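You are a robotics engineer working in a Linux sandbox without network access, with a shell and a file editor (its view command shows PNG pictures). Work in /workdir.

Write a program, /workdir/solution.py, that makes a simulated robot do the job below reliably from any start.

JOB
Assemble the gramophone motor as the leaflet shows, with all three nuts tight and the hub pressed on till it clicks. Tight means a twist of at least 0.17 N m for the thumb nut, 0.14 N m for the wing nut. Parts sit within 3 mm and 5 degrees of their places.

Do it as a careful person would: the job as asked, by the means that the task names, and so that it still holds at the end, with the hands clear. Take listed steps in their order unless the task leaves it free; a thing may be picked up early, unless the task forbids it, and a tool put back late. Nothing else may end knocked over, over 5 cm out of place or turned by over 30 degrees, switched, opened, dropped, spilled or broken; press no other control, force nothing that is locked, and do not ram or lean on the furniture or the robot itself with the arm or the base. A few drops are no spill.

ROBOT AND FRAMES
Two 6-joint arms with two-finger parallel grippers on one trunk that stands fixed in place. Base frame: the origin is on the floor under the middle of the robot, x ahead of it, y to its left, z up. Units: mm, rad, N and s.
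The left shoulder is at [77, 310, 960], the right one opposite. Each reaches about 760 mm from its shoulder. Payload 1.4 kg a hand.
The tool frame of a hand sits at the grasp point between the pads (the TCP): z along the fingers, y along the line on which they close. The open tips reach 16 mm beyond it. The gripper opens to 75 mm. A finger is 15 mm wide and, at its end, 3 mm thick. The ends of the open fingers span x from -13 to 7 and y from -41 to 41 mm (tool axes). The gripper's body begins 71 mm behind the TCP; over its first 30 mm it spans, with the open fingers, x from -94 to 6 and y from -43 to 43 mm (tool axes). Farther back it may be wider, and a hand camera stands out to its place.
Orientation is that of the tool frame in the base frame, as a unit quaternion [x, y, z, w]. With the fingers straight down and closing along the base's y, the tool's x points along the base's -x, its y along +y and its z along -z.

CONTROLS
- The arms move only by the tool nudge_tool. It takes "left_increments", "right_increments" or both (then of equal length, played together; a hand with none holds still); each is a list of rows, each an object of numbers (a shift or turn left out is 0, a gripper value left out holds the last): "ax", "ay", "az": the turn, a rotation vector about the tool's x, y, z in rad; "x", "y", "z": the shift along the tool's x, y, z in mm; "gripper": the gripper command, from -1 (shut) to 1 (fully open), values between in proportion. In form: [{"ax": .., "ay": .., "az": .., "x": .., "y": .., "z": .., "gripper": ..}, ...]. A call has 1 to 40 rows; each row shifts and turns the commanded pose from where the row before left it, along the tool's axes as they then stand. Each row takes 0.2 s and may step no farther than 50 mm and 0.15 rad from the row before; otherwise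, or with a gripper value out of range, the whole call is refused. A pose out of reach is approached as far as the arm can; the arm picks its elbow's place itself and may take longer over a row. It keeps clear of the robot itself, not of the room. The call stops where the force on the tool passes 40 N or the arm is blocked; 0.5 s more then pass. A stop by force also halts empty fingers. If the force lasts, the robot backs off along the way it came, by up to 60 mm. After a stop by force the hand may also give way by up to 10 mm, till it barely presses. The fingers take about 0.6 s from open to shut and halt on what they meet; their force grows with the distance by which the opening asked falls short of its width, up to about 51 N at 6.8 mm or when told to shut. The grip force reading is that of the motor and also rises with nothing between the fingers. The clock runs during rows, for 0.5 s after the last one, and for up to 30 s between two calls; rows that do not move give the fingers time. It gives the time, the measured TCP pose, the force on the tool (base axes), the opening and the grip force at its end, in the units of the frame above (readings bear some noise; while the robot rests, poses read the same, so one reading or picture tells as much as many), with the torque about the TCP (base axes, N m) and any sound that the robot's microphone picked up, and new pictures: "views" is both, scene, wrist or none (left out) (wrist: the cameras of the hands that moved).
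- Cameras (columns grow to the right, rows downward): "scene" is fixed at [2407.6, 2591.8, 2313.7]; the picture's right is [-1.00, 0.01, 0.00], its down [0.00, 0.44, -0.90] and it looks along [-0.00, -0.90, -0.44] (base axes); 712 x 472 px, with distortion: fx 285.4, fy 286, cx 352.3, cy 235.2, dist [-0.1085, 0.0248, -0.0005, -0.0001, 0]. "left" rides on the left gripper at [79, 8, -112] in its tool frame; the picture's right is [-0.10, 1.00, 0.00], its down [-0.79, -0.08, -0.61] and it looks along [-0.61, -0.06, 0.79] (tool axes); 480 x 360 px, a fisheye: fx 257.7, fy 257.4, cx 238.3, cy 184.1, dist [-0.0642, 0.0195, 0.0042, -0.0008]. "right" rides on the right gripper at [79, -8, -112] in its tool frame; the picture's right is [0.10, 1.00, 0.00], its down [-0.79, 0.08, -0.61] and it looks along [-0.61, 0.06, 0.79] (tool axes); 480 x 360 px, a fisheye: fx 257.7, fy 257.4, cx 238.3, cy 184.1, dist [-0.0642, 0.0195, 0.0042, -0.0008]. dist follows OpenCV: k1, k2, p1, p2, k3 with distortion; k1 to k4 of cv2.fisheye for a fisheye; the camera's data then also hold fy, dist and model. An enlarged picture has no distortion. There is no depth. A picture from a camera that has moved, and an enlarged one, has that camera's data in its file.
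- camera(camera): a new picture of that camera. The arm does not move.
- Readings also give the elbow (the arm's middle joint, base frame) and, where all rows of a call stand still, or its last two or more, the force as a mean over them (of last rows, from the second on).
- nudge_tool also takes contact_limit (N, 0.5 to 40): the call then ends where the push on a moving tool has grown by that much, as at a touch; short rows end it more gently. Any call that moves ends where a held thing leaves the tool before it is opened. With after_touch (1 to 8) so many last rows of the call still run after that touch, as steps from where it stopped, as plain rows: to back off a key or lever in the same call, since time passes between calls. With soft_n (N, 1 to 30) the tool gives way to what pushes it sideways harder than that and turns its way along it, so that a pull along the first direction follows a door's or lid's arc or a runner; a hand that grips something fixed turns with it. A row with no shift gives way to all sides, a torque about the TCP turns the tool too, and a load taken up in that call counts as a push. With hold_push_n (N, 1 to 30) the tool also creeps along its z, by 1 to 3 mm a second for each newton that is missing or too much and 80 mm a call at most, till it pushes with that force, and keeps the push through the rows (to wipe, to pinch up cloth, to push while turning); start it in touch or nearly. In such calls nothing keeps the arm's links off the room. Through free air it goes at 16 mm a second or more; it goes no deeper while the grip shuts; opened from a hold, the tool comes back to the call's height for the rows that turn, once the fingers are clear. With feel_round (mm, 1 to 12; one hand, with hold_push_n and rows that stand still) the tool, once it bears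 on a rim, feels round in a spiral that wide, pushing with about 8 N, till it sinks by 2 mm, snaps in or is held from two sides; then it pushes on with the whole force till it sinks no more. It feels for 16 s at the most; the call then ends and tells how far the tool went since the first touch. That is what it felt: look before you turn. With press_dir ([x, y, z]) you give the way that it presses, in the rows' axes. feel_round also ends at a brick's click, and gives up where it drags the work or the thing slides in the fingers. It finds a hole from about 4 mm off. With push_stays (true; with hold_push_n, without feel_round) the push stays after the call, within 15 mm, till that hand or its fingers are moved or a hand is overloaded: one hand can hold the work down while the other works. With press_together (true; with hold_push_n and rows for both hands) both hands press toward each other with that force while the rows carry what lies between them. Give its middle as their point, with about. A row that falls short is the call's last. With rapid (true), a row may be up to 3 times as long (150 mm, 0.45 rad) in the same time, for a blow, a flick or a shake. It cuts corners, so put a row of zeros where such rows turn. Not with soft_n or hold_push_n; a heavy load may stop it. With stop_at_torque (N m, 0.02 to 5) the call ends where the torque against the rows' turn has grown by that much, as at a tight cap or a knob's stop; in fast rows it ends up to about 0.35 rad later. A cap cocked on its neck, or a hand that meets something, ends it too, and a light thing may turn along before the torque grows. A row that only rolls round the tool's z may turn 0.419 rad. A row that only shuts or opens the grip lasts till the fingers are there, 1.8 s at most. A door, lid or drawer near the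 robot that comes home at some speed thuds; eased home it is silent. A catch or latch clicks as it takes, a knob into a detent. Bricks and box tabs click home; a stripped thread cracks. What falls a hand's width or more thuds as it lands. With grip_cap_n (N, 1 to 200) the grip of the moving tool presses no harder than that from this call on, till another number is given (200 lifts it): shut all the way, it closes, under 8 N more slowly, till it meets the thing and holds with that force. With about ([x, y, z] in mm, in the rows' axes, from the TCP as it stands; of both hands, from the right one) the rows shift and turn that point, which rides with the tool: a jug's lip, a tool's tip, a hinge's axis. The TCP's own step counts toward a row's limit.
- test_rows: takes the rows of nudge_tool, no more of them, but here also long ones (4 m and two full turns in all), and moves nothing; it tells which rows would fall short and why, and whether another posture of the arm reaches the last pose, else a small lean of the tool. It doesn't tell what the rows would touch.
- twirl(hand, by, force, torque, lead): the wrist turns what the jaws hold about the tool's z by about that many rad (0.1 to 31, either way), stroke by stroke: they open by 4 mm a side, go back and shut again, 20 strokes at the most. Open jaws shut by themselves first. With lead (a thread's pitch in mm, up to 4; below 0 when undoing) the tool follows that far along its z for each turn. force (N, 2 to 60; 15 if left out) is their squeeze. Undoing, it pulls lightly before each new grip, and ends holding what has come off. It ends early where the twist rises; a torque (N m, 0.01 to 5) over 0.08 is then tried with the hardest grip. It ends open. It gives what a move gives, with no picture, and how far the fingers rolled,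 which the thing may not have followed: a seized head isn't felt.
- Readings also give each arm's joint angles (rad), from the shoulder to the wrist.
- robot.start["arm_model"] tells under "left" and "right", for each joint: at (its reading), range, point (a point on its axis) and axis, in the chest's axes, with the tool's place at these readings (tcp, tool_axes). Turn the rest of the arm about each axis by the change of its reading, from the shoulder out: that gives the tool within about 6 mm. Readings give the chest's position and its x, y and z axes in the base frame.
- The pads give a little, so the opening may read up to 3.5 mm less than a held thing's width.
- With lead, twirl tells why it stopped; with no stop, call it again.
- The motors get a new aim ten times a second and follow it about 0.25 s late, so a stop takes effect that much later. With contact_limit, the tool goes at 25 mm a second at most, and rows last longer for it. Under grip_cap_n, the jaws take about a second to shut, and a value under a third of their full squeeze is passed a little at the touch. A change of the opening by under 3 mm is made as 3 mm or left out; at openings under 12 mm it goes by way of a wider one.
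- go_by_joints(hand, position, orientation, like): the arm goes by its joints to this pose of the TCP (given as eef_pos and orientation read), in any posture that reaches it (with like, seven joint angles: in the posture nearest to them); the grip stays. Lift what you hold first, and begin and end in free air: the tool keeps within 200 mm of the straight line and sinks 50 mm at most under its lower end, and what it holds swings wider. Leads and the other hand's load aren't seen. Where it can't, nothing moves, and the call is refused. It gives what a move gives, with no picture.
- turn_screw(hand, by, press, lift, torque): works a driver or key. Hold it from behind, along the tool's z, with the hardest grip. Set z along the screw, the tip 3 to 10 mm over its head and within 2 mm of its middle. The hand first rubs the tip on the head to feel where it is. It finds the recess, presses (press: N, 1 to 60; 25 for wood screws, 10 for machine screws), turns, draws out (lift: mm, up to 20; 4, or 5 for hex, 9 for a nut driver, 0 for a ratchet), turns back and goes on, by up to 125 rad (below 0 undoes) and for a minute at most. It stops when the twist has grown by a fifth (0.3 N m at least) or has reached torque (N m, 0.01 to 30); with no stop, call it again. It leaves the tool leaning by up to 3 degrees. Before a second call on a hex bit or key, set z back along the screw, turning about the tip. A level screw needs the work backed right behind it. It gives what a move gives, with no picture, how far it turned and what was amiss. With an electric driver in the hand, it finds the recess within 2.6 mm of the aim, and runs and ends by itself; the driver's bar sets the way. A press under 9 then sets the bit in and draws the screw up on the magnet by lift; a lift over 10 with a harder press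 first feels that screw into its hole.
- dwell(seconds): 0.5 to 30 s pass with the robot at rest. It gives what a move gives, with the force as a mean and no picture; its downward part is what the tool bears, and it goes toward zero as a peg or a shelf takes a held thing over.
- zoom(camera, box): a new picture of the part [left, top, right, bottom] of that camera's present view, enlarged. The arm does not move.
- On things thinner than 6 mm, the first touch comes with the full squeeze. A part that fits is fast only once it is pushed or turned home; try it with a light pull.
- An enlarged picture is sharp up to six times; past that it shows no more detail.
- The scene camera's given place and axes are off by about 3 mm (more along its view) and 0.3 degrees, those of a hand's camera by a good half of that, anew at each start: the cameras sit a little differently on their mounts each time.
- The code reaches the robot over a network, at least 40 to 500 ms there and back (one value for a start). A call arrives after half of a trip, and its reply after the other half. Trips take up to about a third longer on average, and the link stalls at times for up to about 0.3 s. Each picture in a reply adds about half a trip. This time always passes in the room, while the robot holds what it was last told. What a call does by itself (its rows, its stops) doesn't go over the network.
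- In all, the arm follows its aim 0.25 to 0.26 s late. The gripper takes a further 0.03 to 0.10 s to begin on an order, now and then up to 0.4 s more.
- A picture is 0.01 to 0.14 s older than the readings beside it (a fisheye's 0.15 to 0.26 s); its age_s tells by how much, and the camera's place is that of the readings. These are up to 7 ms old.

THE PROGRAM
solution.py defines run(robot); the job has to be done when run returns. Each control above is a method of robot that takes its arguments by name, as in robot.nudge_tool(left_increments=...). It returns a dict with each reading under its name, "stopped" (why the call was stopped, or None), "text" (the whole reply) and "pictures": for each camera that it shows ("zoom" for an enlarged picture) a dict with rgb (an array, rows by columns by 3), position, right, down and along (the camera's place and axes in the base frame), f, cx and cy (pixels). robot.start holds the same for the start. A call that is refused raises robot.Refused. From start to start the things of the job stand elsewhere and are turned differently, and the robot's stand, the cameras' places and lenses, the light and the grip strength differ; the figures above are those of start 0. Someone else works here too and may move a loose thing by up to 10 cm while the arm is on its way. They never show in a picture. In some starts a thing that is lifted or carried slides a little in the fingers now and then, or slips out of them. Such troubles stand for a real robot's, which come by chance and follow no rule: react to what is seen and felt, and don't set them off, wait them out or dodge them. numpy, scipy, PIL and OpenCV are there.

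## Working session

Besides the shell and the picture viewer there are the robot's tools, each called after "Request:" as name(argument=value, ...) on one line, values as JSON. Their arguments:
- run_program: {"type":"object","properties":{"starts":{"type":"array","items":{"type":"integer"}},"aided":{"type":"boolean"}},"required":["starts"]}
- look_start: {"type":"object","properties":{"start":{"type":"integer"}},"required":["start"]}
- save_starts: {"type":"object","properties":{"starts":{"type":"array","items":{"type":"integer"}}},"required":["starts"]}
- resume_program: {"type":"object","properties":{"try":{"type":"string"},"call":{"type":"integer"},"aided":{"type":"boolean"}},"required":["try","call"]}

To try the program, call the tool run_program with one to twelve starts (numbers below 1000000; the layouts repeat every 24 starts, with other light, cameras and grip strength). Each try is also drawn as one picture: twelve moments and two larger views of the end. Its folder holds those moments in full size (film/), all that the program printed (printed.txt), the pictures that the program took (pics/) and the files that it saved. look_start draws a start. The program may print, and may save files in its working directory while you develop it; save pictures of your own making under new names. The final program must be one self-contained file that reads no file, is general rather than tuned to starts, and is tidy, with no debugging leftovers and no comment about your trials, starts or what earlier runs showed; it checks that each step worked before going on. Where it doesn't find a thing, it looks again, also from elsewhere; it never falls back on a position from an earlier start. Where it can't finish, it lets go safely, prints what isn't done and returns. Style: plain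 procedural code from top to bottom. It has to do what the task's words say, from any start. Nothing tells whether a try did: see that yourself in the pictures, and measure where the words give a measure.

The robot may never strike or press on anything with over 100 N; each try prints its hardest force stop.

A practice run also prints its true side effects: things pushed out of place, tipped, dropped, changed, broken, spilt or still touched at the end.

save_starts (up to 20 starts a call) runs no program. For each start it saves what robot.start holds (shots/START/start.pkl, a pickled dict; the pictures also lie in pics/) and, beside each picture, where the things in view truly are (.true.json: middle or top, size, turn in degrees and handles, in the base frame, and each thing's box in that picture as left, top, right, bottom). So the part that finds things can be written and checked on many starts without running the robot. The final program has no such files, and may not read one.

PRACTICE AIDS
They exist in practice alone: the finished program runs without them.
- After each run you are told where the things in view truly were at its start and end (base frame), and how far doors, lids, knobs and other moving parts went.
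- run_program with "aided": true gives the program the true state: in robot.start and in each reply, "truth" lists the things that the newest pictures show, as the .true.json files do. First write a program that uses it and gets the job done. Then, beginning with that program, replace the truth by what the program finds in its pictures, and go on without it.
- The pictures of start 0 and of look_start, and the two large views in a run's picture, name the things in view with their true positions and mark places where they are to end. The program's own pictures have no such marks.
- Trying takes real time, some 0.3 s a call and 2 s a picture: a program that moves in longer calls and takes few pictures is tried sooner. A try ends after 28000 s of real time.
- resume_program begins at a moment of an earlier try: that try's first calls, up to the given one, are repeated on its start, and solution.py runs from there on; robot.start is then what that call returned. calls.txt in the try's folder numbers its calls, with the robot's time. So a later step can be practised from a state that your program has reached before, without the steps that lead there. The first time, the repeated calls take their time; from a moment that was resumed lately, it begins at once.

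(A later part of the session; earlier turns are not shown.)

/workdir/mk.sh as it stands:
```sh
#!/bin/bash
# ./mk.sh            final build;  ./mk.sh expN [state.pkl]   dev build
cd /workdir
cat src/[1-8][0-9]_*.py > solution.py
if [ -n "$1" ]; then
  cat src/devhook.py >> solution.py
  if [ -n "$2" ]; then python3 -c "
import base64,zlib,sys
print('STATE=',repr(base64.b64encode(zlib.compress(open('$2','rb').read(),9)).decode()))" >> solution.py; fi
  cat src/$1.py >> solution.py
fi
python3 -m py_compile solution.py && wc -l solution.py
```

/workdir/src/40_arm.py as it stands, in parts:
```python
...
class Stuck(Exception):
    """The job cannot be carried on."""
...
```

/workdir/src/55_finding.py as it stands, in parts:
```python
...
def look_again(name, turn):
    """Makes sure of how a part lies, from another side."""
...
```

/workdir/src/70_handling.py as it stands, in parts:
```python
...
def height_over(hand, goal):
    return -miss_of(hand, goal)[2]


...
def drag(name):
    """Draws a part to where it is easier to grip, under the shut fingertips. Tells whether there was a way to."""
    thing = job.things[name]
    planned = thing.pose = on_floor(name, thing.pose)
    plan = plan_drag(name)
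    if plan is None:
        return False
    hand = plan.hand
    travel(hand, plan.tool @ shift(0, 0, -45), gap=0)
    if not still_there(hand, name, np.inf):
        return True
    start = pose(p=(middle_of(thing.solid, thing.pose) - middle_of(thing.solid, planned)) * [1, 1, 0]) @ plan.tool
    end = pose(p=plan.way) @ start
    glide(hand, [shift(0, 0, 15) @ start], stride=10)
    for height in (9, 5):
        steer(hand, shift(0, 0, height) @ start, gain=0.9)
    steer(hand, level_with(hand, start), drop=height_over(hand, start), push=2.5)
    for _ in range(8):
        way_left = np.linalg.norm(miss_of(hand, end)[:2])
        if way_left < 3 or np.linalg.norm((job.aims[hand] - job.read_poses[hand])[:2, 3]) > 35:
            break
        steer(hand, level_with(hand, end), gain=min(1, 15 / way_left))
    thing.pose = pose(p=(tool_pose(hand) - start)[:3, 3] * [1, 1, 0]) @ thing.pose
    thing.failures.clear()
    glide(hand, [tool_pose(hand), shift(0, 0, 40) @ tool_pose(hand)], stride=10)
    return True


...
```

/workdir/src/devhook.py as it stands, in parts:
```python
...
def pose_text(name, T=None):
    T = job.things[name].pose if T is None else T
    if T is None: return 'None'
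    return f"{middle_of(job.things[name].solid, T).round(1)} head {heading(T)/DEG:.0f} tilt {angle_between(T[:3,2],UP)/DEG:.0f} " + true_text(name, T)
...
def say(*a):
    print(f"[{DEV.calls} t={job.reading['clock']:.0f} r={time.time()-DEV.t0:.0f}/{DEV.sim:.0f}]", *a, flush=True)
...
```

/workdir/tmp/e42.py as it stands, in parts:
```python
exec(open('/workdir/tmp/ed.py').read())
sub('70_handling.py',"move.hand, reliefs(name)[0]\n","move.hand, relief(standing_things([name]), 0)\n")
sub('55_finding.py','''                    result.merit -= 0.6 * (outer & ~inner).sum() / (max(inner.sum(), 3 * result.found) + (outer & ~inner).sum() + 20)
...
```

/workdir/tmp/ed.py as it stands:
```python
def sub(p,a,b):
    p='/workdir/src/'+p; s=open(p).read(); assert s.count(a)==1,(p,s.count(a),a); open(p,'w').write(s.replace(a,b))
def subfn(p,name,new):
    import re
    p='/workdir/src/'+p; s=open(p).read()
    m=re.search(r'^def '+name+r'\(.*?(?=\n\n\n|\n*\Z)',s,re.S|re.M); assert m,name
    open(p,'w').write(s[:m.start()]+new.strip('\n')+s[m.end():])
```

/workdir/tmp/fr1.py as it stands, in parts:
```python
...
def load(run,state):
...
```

Request:
resume_program(try="040_start127", call=417, aided=true)

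```text
start 127: the program ran to its end; ended at 1211 s after 199 calls; force stops 0; side effects: none; picture: runs/045_start127/film.png
truly, at the start (base frame, mm): spring barrel middle [599.0, 173.0, 768.0], turned 8.0 degrees; second wheel middle [570.0, -220.0, 788.0], turned -90.0 degrees; turntable spindle middle [570.0, -370.0, 805.0], turned -90.0 degrees; governor middle [570.0, -300.0, 789.0], turned -90.0 degrees; speed brake middle [497.0, -360.0, 790.0], turned -90.0 degrees; pillar middle [490.0, -235.0, 791.0], turned -90.0 degrees; pillar middle [490.0, -295.0, 791.0], turned -90.0 degrees; motor bridge middle [475.0, 233.0, 771.0], turned -90.0 degrees; pawl middle [316.0, 19.0, 745.0], turned 81.0 degrees; ratchet wheel middle [699.0, 238.0, 744.0], turned 111.0 degrees; thumb nut middle [364.0, 135.0, 759.0], turned -159.0 degrees; thumb nut middle [409.0, -283.0, 759.0], turned -120.0 degrees; wing nut middle [406.0, 175.0, 760.0], turned -2.0 degrees; turntable hub middle [590.0, 2.0, 768.0], turned 57.0 degrees; bridge rest middle [475.0, 233.0, 757.0], turned -90.0 degrees; motor bed middle [465.0, -35.0, 804.0], turned -90.0 degrees
truly, at the end (base frame, mm): spring barrel middle [465.0, 15.0, 786.0], turned -30.0 degrees; second wheel middle [465.0, -30.0, 798.0], turned -31.0 degrees; turntable spindle middle [465.0, -66.0, 813.0], turned -46.0 degrees; governor middle [464.0, -94.0, 799.0], turned -15.0 degrees; speed brake middle [437.0, -94.0, 798.0], turned -90.0 degrees; pillar middle [464.0, 65.0, 799.0], turned -39.0 degrees; pillar middle [465.0, -136.0, 799.0], turned -131.0 degrees; motor bridge middle [465.0, -35.0, 839.0], turned -90.0 degrees; pawl middle [388.0, -358.0, 757.0], turned 92.0 degrees; ratchet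 wheel middle [699.0, 238.0, 744.0], turned 111.0 degrees; thumb nut middle [465.0, 65.0, 845.0], turned -164.0 degrees; thumb nut middle [465.0, -135.0, 845.0], turned -122.0 degrees; wing nut middle [408.0, 175.0, 760.0], turned -2.0 degrees; turntable hub middle [590.0, 2.0, 768.0], turned 57.0 degrees; bridge rest middle [475.0, 233.0, 757.0], turned -90.0 degrees; peg board middle [529.0, -295.0, 767.0], turned -90.0 degrees
426]   ov35 identify right ['pawl'] [ -78.51 -312.24    4.68] -> True (pawl merit 0.70 score 0.74 [ -78.6 -312.5    3.4] head -89 tilt 90 TRUE [ -76. -313.    5.] d [ 3. -0.  2.] yaw 91.0 tilt 90)
[593 t=1171 r=450/428]   ov36 refit right pawl score 0.59/256 moved [ 0.7 -0.4 -0.4 -0.1  0.1  0.9] [ -77.8 -313.     3. ] head -88 tilt 90 TRUE [ -76. -313.    5.] d [ 2. -0.  2.] yaw 91.0 tilt 90
[594 t=1173 r=451/429]     steer drop 0.0 miss [-0.5 -0.6 -0.4 -0.1  0.2  0.3] z 20.8 slack 1.4 Fz 0.0
[595 t=1175 r=455/433]     steer drop 4.7 miss [-0.3 -0.4  1.5 -0.1  0.3  0.2] z 18.9 slack 8.1 Fz 5.2
[596 t=1177 r=461/439]     CLOSED gap 25.0 rise -0.2 tipz [2.1 5.3 1.5 4.7] force 5.5
[597 t=1177 r=467/445] STOPPED stopped in row 5 (right hand): the held thing left the tool; the commanded pose is now the measured one
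[600 t=1184 r=470/448] RESULT cap 7 s 0.16 lean -15 side [ 0.1  1.  -0. ] tip side y -1.0 slipped
[601 t=1186 r=472/450]   travel right miss [-1.5 -0.8  0.6  0.1 -0.5 -0.2] gap 46.0 
[602 t=1186 r=473/450]   ov37 identify right ['pawl'] [ -78.51 -312.24    4.68] -> True (pawl merit 0.71 score 0.75 [ -78.8 -318.7    4.3] head -88 tilt 90 TRUE [ -77. -318.    5.] d [2. 1. 1.] yaw 92.0 tilt 90)
[603 t=1189 r=475/452]   travel right miss [ 1.1  0.1  0.2  0.2 -0.2 -0.1] gap 46.0 
[604 t=1189 r=477/453]   ov38 identify right ['pawl'] [ -78.75 -318.67    4.26] -> True (pawl merit 0.73 score 0.75 [ -78.5 -318.5    4.1] head -88 tilt 90 TRUE [ -77. -318.    5.] d [2. 1. 1.] yaw 92.0 tilt 90)
[606 t=1193 r=479/455]   ov39 refit right pawl score 0.62/281 moved [-1.1  1.   1.3 -0.1  1.1  0.9] [ -79.5 -317.5    5.3] head -88 tilt 89 TRUE [ -77. -318.    5.] d [ 3. -1. -0.] yaw 92.0 tilt 90
[607 t=1195 r=480/457]     steer drop 0.0 miss [ 2.   0.3 -0.6 -0.2  0.2  0.5] z 21.2 slack 2.8 Fz 1.1
[608 t=1196 r=481/457]     steer drop 0.0 miss [ 1.  -0.1  1.2 -0.2 -0.1  0.1] z 19.4 slack 1.5 Fz -0.1
[609 t=1197 r=482/458]     steer drop 0.0 miss [-0.3 -0.4  0.5  0.2 -0.   0.2] z 20.0 slack 1.3 Fz 0.2
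[610 t=1199 r=484/460]     steer drop 4.0 miss [-0.8 -0.1  2.9  0.1  0.2 -0.1] z 17.7 slack 5.1 Fz 2.4
[611 t=1201 r=491/467]     CLOSED gap 23.5 rise 3.1 tipz [1.9 2.1 1.2 1.4] force 17.5
[612 t=1201 r=495/471] STOPPED stopped in row 5 (right hand): the held thing left the tool; the commanded pose is now the measured one
[615 t=1208 r=498/474] RESULT cap 20 s 0.16 lean 0 side [ 0.2 -1.   0. ] tip side y -1.0 slipped
Stopped: dev stop
Not done: pawl, ratchet, wing nut, hub
```

```bash
cd /workdir && tmp/g 045_start127 417 999 "CLOSED|RESULT|STOPPED" 140 | sed 's/tip side y -1.0//'
```

```text
[424] CLOSED gap 23.8 rise -0.2 tipz [-6.6 -5.3 -7.6 -6.4] force 21.1
[425] STOPPED stopped in row 5 (right hand): the held thing left the tool
[428] RESULT cap 5 s 0.16 lean -5 side [0.2 -1. 0. ]  slipped
[435] CLOSED gap 24.8 rise -0.9 tipz [-8. -6.8 -8.9 -7.7] force 6.1
[443] RESULT cap 5 s 0.16 lean -5 side [0.2 -1. 0. ]  held 24.8
[450] CLOSED gap 23.8 rise 2.2 tipz [3.4 9.5 2.8 8.8] force 8.9
[451] STOPPED stopped in row 4 (right hand): the held thing left the tool
[454] RESULT cap 5 s 0.16 lean -30 side [0.2 -1. 0. ]  slipped
[464] CLOSED gap 25.0 rise 0.1 tipz [1.6 1.7 0.9 1.1] force 6.2
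[472] RESULT cap 5 s 0.16 lean 0 side [0.2 -1. 0. ]  held 25.1
[480] CLOSED gap 25.0 rise -0.0 tipz [9.8 2.6 9.1 1.9] force 6.4
[488] RESULT cap 5 s 0.16 lean 35 side [0.2 -1. 0. ]  held 24.4
[497] CLOSED gap 23.5 rise 2.9 tipz [3. 6. 2. 5.] force 14.0
[498] STOPPED stopped in row 3 (right hand): the held thing left the tool
[501] RESULT cap 12 s 0.16 lean -15 side [0.2 -1. 0. ]  slipped
[508] CLOSED gap 24.5 rise 0.9 tipz [1.9 2.1 1. 1.2] force 8.3
[509] STOPPED stopped in row 5 (right hand): the held thing left the tool
[512] RESULT cap 12 s 0.16 lean -0 side [0.2 -1. 0. ]  slipped
[520] CLOSED gap 24.0 rise 2.2 tipz [3.5 9.6 2.2 8.4] force 9.7
[521] STOPPED stopped in row 4 (right hand): the held thing left the tool
[524] RESULT cap 12 s 0.16 lean -30 side [0.2 -1. 0. ]  slipped
[533] CLOSED gap 24.4 rise 1.2 tipz [1.9 5.2 1.3 4.6] force 6.1
[541] RESULT cap 5 s 0.1 lean -15 side [0.1 1. -0. ]  held 24.2
[552] CLOSED gap 25.0 rise -0.3 tipz [5.4 10.5 2.4 7.5] force 7.1
[560] RESULT cap 5 s 0.1 lean -25 side [0.2 -1. 0. ]  held 24.4
[568] CLOSED gap 23.9 rise 1.2 tipz [2. 5.1 1.7 4.8] force 20.9
[576] RESULT cap 3 s 0.16 lean -15 side [0.2 -1. 0. ]  held 23.9
[583] CLOSED gap 24.4 rise 0.4 tipz [5. 1.9 4.4 1.3] force 10.8
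[584] STOPPED stopped in row 5 (right hand): the held thing left the tool
[587] RESULT cap 7 s 0.16 lean 15 side [0.2 -1. 0. ]  slipped
[596] CLOSED gap 25.0 rise -0.2 tipz [2.1 5.3 1.5 4.7] force 5.5
[597] STOPPED stopped in row 5 (right hand): the held thing left the tool
[600] RESULT cap 7 s 0.16 lean -15 side [0.1 1. -0. ]  slipped
[611] CLOSED gap 23.5 rise 3.1 tipz [1.9 2.1 1.2 1.4] force 17.5
[612] STOPPED stopped in row 5 (right hand): the held thing left the tool
[615] RESULT cap 20 s 0.16 lean 0 side [0.2 -1. 0. ]  slipped
```

```bash
cd /workdir && grep -H "dragged" runs/03*/printed.txt runs/040*/printed.txt | sed -E 's/runs\///; s/\/printed.txt:\[([0-9]+)[^]]*\]/ \1/; s/TRUE \[[^]]*\]//; s/ +/ /g' | cut -c1-110 | tail -12; cat > /tmp/e.py <<'E'
exec(open('/workdir/tmp/ed.py').read())
sub('70_handling.py',"drop=height_over(hand, start), push=2.5)","drop=height_over(hand, start), push=6)")
E
python3 /tmp/e.py; cat > src/exp25.py <<'E'
LAST='pawl'
WAY=[None]
def ways_to_drag(name,maps): return [np.array(WAY[0],float)]
def fit_part(name):
    if name!='pawl': return
    for w in [(-12,0,0),(0,20,0),(-5,-20,0),(5,20,0),(0,-20,0),(0,-20,0),(5,-20,0)]:
        WAY[0]=w; look_again(name,0.3); say('RESULT before',pose_text(name),'way',w); drag(name)
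    look_again(name,0.3); say('RESULT',pose_text(name))
    raise Stuck('dev stop')
E
./mk.sh exp25 runs/040_start127/state_0417_right_thumb_nut.pkl
```

```text
038_start77 190 dragged [ 8.2 -235.2 51.7] head -14 tilt 164 d [ 2. 32. -36.] yaw 71.0 tilt 90
038_start77 200 dragged [ 6.8 -203.1 17.4] head 11 tilt 89 d [ 3. 0. -1.] yaw 71.0 tilt 90
038_start77 204 dragged [ 10.7 -202.4 17.8] head -35 tilt 91 d [-1. -1. -2.] yaw 71.0 tilt 90
038_start77 208 dragged [ 54.2 -206.4 20.4] head -142 tilt 105 d [-44. 3. -4.] yaw 71.0 tilt 90
038_start77 214 dragged [ 7.7 -204. 17.8] head -40 tilt 88 d [-1. -2. -2.] yaw 71.0 tilt 90
038_start77 227 dragged [ -32.2 -246.9 16.7] head -68 tilt 89 d [18. 27. -2.] yaw 75.0 tilt 82
038_start77 235 dragged [ -9.3 -233.4 41.4] head 2 tilt 85 d [ -5. 13. -26.] yaw 75.0 tilt 82
038_start79 480 dragged [-169.8 72.7 -8.8] head -61 tilt 91 d [10. -3. 2.] yaw -164.0 tilt 180
038_start81 442 dragged [196.9 307.1 -6.9] head -3 tilt 0 d [ 2. -1. -1.] yaw 101.0 tilt 0
039_start107 912 dragged [ 62.1 110.8 18.6] head 79 tilt 57 d [-58. -74. 72.] yaw 1.0 tilt 90
040_start127 456 dragged [-149.2 53. 7.2] head 41 tilt 81 d [ 2. -7. -14.] yaw 85.0 tilt 90
040_start127 523 dragged [-147. 35.9 5.8] head 43 tilt 81 d [ 1. -7. -13.] yaw 89.0 tilt 90
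2612 solution.py
```

Request:
resume_program(try="040_start127", call=417, aided=true)

```text
start 127: the program ran to its end; ended at 1050 s after 100 calls; force stops 0; side effects: none; picture: runs/046_start127/film.png
truly, at the start (base frame, mm): spring barrel middle [599.0, 173.0, 768.0], turned 8.0 degrees; second wheel middle [570.0, -220.0, 788.0], turned -90.0 degrees; turntable spindle middle [570.0, -370.0, 805.0], turned -90.0 degrees; governor middle [570.0, -300.0, 789.0], turned -90.0 degrees; speed brake middle [497.0, -360.0, 790.0], turned -90.0 degrees; pillar middle [490.0, -235.0, 791.0], turned -90.0 degrees; pillar middle [490.0, -295.0, 791.0], turned -90.0 degrees; motor bridge middle [475.0, 233.0, 771.0], turned -90.0 degrees; pawl middle [316.0, 19.0, 745.0], turned 81.0 degrees; ratchet wheel middle [699.0, 238.0, 744.0], turned 111.0 degrees; thumb nut middle [364.0, 135.0, 759.0], turned -159.0 degrees; thumb nut middle [409.0, -283.0, 759.0], turned -120.0 degrees; wing nut middle [406.0, 175.0, 760.0], turned -2.0 degrees; turntable hub middle [590.0, 2.0, 768.0], turned 57.0 degrees; bridge rest middle [475.0, 233.0, 757.0], turned -90.0 degrees; motor bed middle [465.0, -35.0, 804.0], turned -90.0 degrees
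truly, at the end (base frame, mm): spring barrel middle [465.0, 15.0, 786.0], turned -30.0 degrees; second wheel middle [465.0, -30.0, 798.0], turned -31.0 degrees; turntable spindle middle [465.0, -66.0, 813.0], turned -46.0 degrees; governor middle [464.0, -94.0, 799.0], turned -15.0 degrees; speed brake middle [437.0, -94.0, 798.0], turned -90.0 degrees; pillar middle [464.0, 65.0, 799.0], turned -39.0 degrees; pillar middle [465.0, -136.0, 799.0], turned -131.0 degrees; motor bridge middle [465.0, -35.0, 839.0], turned -90.0 degrees; pawl middle [314.0, 17.0, 745.0], turned 77.0 degrees; ratchet wheel middle [699.0, 238.0, 744.0], turned 111.0 degrees; thumb nut middle [465.0, 65.0, 845.0], turned -164.0 degrees; thumb nut middle [465.0, -135.0, 845.0], turned -122.0 degrees; wing nut middle [408.0, 175.0, 760.0], turned -2.0 degrees; turntable hub middle [590.0, 2.0, 768.0], turned 57.0 degrees; bridge rest middle [475.0, 233.0, 757.0], turned -90.0 degrees; peg board middle [529.0, -295.0, 767.0], turned -90.0 degrees
 77.0 tilt 90
[501 t=1020 r=151/137]   travel left miss [-0.6 -0.5 -2.6  0.2  0.4  0.6] gap 74.8 
[502 t=1020 r=153/137]   ov13 identify left ['pawl'] [-155.1    33.99   -8.8 ] -> True (pawl merit 0.58 score 0.63 [-154.    55.4   -9.1] head -103 tilt 90 TRUE [-152.   53.   -7.] d [ 2. -2.  2.] yaw 77.0 tilt 90)
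[502 t=1020 r=153/137] RESULT before [-154.    55.4   -9.1] head -103 tilt 90 TRUE [-152.   53.   -7.] d [ 2. -2.  2.] yaw 77.0 tilt 90 way (5, -20, 0)
[502 t=1020 r=153/137] RAKE pawl [-154.    55.4   -9.1] head -103 tilt 90 TRUE [-152.   53.   -7.] d [ 2. -2.  2.] yaw 77.0 tilt 90
[502 t=1020 r=153/137]   drag plan ('left', array([  5., -20.,   0.]), np.float64(0.2287130317801589), array([ 0.,  0., -1.]), array([-0.66,  0.75,  0.  ]))
[503 t=1023 r=155/139]   travel left miss [ 0.4 -1.9  2.9 -0.3 -0.6 -0.5] gap 0.0 
[504 t=1023 r=156/140]   ov14 identify left ['pawl'] [-153.96   55.36   -7.59] -> True (pawl merit 0.57 score 0.66 [-153.2   53.1   -8.7] head -103 tilt 89 TRUE [-152.   53.   -7.] d [ 1. -0.  2.] yaw 77.0 tilt 90)
[506 t=1028 r=159/143]     steer drop 0.0 miss [-0.5  0.4 -1.   0.3  0.1 -0.1] z 24.9 slack 2.6 Fz 1.4
[507 t=1030 r=160/143]     steer drop 0.0 miss [-0.1  1.  -0.7  0.3  0.2  0. ] z 20.6 slack 2.8 Fz 1.1
[508 t=1032 r=161/145]     steer drop 5.7 miss [ 1.  -1.   8.1 -0.5 -0.2  0. ] z 12.4 slack 12.9 Fz 6.2
[509 t=1034 r=163/147]     steer drop 0.0 miss [  6.5 -17.8   0.6  -2.2  -1.1   0.2] z 11.8 slack 12.0 Fz 6.3
[510 t=1036 r=165/149]     steer drop 0.0 miss [ 3.8 -6.5  1.8 -1.5 -0.5 -0. ] z 10.0 slack 10.6 Fz 2.9
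[511 t=1037 r=167/151]     steer drop 0.0 miss [ 2.3 -2.6  0.9 -0.7 -0.5 -0. ] z 9.1 slack 9.9 Fz 4.7
[512 t=1038 r=171/155]     steer drop 0.0 miss [ 1.4 -2.8  0.  -0.7 -0.5 -0.4] z 9.1 slack 10.0 Fz 4.3
[513 t=1040 r=174/158]     steer drop 0.0 miss [ 2.2 -2.1  0.4 -0.4 -0.3 -0.1] z 8.8 slack 9.7 Fz 6.9
[514 t=1042 r=179/163]   dragged [-150.3   35.2   -8.7] head -103 tilt 89 TRUE [-151.   52.   -7.] d [-1. 17.  2.] yaw 77.0 tilt 90
[515 t=1044 r=180/164]   travel left miss [ 0.8 -0.7 -3.1  0.1  0.5  0.3] gap 74.8 
[516 t=1044 r=182/165]   ov15 identify left ['pawl'] [-150.34   35.16   -8.71] -> True (pawl merit 0.63 score 0.67 [-153.2   54.6   -8.9] head -103 tilt 90 TRUE [-151.   52.   -7.] d [ 2. -3.  2.] yaw 77.0 tilt 90)
[516 t=1044 r=182/165] RESULT [-153.2   54.6   -8.9] head -103 tilt 90 TRUE [-151.   52.   -7.] d [ 2. -3.  2.] yaw 77.0 tilt 90
Stopped: dev stop
Not done: pawl, ratchet, wing nut, hub
```

```bash
cd /workdir && tmp/f 046_start127 417 999 300 | grep -E "RESULT|STOPPED" | sed -E 's/.*TRUE//; s/ +/ /g' | cut -c1-120;  tmp/g 046_start127 417 446 "steer" 120
```

```text
 [-149. 54. -7.] d [3. -2. 2.] yaw 81.0 tilt 90 way (-12, 0, 0)
 [-150. 54. -7.] d [2. -3. 3.] yaw 82.0 tilt 90 way (0, 20, 0)
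 [-151. 54. -7.] d [2. -2. 1.] yaw 81.0 tilt 90 way (-5, -20, 0)
 [-151. 53. -7.] d [3. -2. 2.] yaw 82.0 tilt 90 way (5, 20, 0)
 [-152. 54. -7.] d [2. -3. 1.] yaw 77.0 tilt 90 way (0, -20, 0)
 [-152. 53. -7.] d [2. -3. 2.] yaw 77.0 tilt 90 way (0, -20, 0)
 [-152. 53. -7.] d [2. -2. 2.] yaw 77.0 tilt 90 way (5, -20, 0)
 [-151. 52. -7.] d [2. -3. 2.] yaw 77.0 tilt 90
[424] steer drop 0.0 miss [0.5 -0.7 -1.4 0.1 0.1 0. ] z 26.1 slack 2.2 Fz -0.2
[425] steer drop 0.0 miss [0.2 -1.2 0.7 -0.2 -0.4 -0.1] z 19.9 slack 0.8 Fz 0.4
[426] steer drop 4.3 miss [-0.2 0.3 7. -0. 0.3 0.1] z 12.9 slack 10.9 Fz 3.4
[427] steer drop 0.0 miss [-3.5 1.3 1.4 -0.2 0.6 0.3] z 11.5 slack 9.4 Fz 3.8
[428] steer drop 0.0 miss [-2.4 1.5 0.4 0.4 1. -0.1] z 11.1 slack 9.1 Fz 4.1
[435] steer drop 0.0 miss [-0.3 0.5 -0.1 0.2 -0.1 0.2] z 23.7 slack 1.8 Fz 0.4
[436] steer drop 0.0 miss [0.5 -0.6 -0.5 -0.3 0.2 0.1] z 20.1 slack 1.8 Fz 0.8
[437] steer drop 5.5 miss [-0.6 -1.5 7.2 -0.1 0.1 -0.2] z 12.9 slack 12.7 Fz 6.1
[438] steer drop 0.0 miss [-1.2 13.9 -0.3 1.5 0.8 -0. ] z 13.2 slack 13.3 Fz 5.7
[439] steer drop 0.0 miss [-1.3 8. 0.2 1.7 0.4 -0. ] z 13.0 slack 13.0 Fz 4.8
[440] steer drop 0.0 miss [5.7 -19.7 7.9 -3.9 -1.5 0. ] z 5.1 slack 3.7 Fz -0.6
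[441] steer drop 0.0 miss [6.9 -17.4 1.3 -3.9 -1.8 0.2] z 3.8 slack 2.4 Fz 1.5
[442] steer drop 0.0 miss [6.7 -16.4 -0. -3.5 -1.5 0.2] z 3.8 slack 2.6 Fz 3.1
[443] steer drop 0.0 miss [4.9 -8.1 0.4 -1.7 -1. -0.2] z 3.4 slack 2.8 Fz 3.6
[444] steer drop 0.0 miss [3.9 -5.5 -0.1 -1.1 -1. -0.2] z 3.5 slack 3.0 Fz 5.5
```

```bash
cd /workdir; tmp/g 038_start81 424 456 "PLAN|RAKE|drag|identify|took|steer" 170 | head -30; python3 - <<'E'
import glob,json,numpy as np,pickle
seen={}
for d in sorted(glob.glob('/workdir/shots/*'),key=lambda d:int(d.split('/')[-1])):
    s=int(d.split('/')[-1])
    if s%24 in seen: continue
    th={}
    for f in glob.glob(d+'/**/*.true.json',recursive=True):
        j=json.load(open(f)); j=j['things'] if isinstance(j,dict) else j
        for t in j: th[t['name']]=t
    if 'pawl' in th and 'motor bed' in th:
        p=th['pawl']; o=np.array(th['motor bed']['centre'])*[1,1,0]+[0,0,752]
        seen[s%24]=f"{s%24}:{(np.array(p['centre'])-o).round().astype(int).tolist()} y{p['yaw']:.0f} t{p['tilt']}"
print(' | '.join(seen.values()))
E
```

```text
[426] PLAN ratchet NONE [279.2 308.5 -8.5] head -0 tilt 0 TRUE unseen
[429] ov134 id left -> True (ratchet merit 0.46 score 0.46 [278.8 306. -8.2] head -3 tilt 0 d [1. -1. 0.] yaw 108.0 tilt 0)
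[429] PLAN ratchet NONE [278.8 306. -8.2] head -3 tilt 0 d [1. -1. 0.] yaw 108.0 tilt 0
[429] RAKE ratchet [278.8 306. -8.2] head -3 tilt 0 d [1. -1. 0.] yaw 108.0 tilt 0
[429] drag plan ('left', array([-85., 0., 0.]), np.float64(2.3602937837557882), array([0.75, -0.03, -0.66]), array([-0.28, -0.92, -0.27]))
[431] ov135 id left -> True (ratchet merit 0.52 score 0.52 [282.3 307.3 -6.9] head -2 tilt 0 d [-2. -2. -1.] yaw 108.0 tilt 0)
[433] steer drop 0.0 miss [-1. 2. -3.6 0.1 0.2 0.1] z 24.1 slack 6.6 Fz -1.8
[434] steer drop 0.0 miss [-0.3 -1.1 1.3 0.1 -0. -0.2] z 15.2 slack 4.4 Fz 0.8
[435] steer drop 3.7 miss [0.8 -0.8 4.8 0.1 -0.1 -0.1] z 10.4 slack 29.8 Fz 1.8
[436] steer drop 0.0 miss [-72. 0.7 0.1 0.2 0.7 -0.1] z 10.2 slack 29.2 Fz 1.0
[437] steer drop 0.0 miss [-57.8 0.7 -0. 0.2 0.9 -0.1] z 10.2 slack 28.8 Fz 1.7
[438] steer drop 0.0 miss [-43. -0.2 -0.2 0.2 0.7 -0.1] z 10.5 slack 28.6 Fz -0.2
[439] steer drop 0.0 miss [-27.7 0.1 0.6 0.3 0.4 -0.3] z 9.9 slack 27.5 Fz 1.6
[440] steer drop 0.0 miss [-13. 0.2 0.2 -0. -0. -0.3] z 9.7 slack 26.9 Fz 1.6
[441] steer drop 0.0 miss [0.4 0.2 -0.2 0.1 0.1 0.3] z 9.9 slack 26.6 Fz -0.2
[442] dragged [196.9 307.1 -6.9] head -3 tilt 0 d [2. -1. -1.] yaw 101.0 tilt 0
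[442] PLAN ratchet left cost 2.7 leans 30 30 from [196.95 307.08 -7.93] to SEAT
[444] ov136 id left -> True (ratchet merit 0.49 score 0.49 [201.3 304.4 -7.2] head -8 tilt 0 d [-2. 2. -1.] yaw 101.0 tilt 0)
[447] steer drop 0.0 miss [-0.4 0.4 -1.5 -0.2 0.1 -0.2] z 9.2 slack 2.9 Fz 0.5
[448] steer drop 0.0 miss [-0. 0.3 -0.4 -0.2 0.2 0.2] z 8.1 slack 3.0 Fz 1.3
[450] took ratchet True gap 35.2 grip force 56.9
[454] steer drop 0.0 miss [-0.9 -1. -0.1 0. 0. -0.2] z 133.7 slack -5.1 Fz 0.0
[456] steer drop 6.0 miss [-0.2 -0.4 3.4 -0. 0. 0.1] z 130.2 slack -2.6 Fz -0.8
2:[-124, 71, 5] y74 t0 | 4:[-124, 37, 5] y-80 t0 | 6:[-154, -2, -9] y-77 t90 | 7:[-149, 54, -7] y81 t90 | 8:[-61, 224, 5] y-29 t0 | 9:[-95, 170, 5] y3 t0 | 10:[-154, -153, -7] y-146 t0 | 11:[-97, 184, 5] y100 t0 | 15:[-90, -254, 5] y180 t0 | 16:[-68, 328, 5] y65 t0 | 17:[-154, -156, -7] y150 t0 | 18:[-124, -91, 5] y169 t0 | 19:[-52, 172, 5] y-8 t0 | 21:[-155, -37, -7] y-99 t0 | 22:[-151, -209, -9] y-71 t90 | 23:[-154, 35, -7] y76 t0 | 12:[-132, -118, 5] y134 t0 | 14:[-58, 156, 5] y56 t0
```

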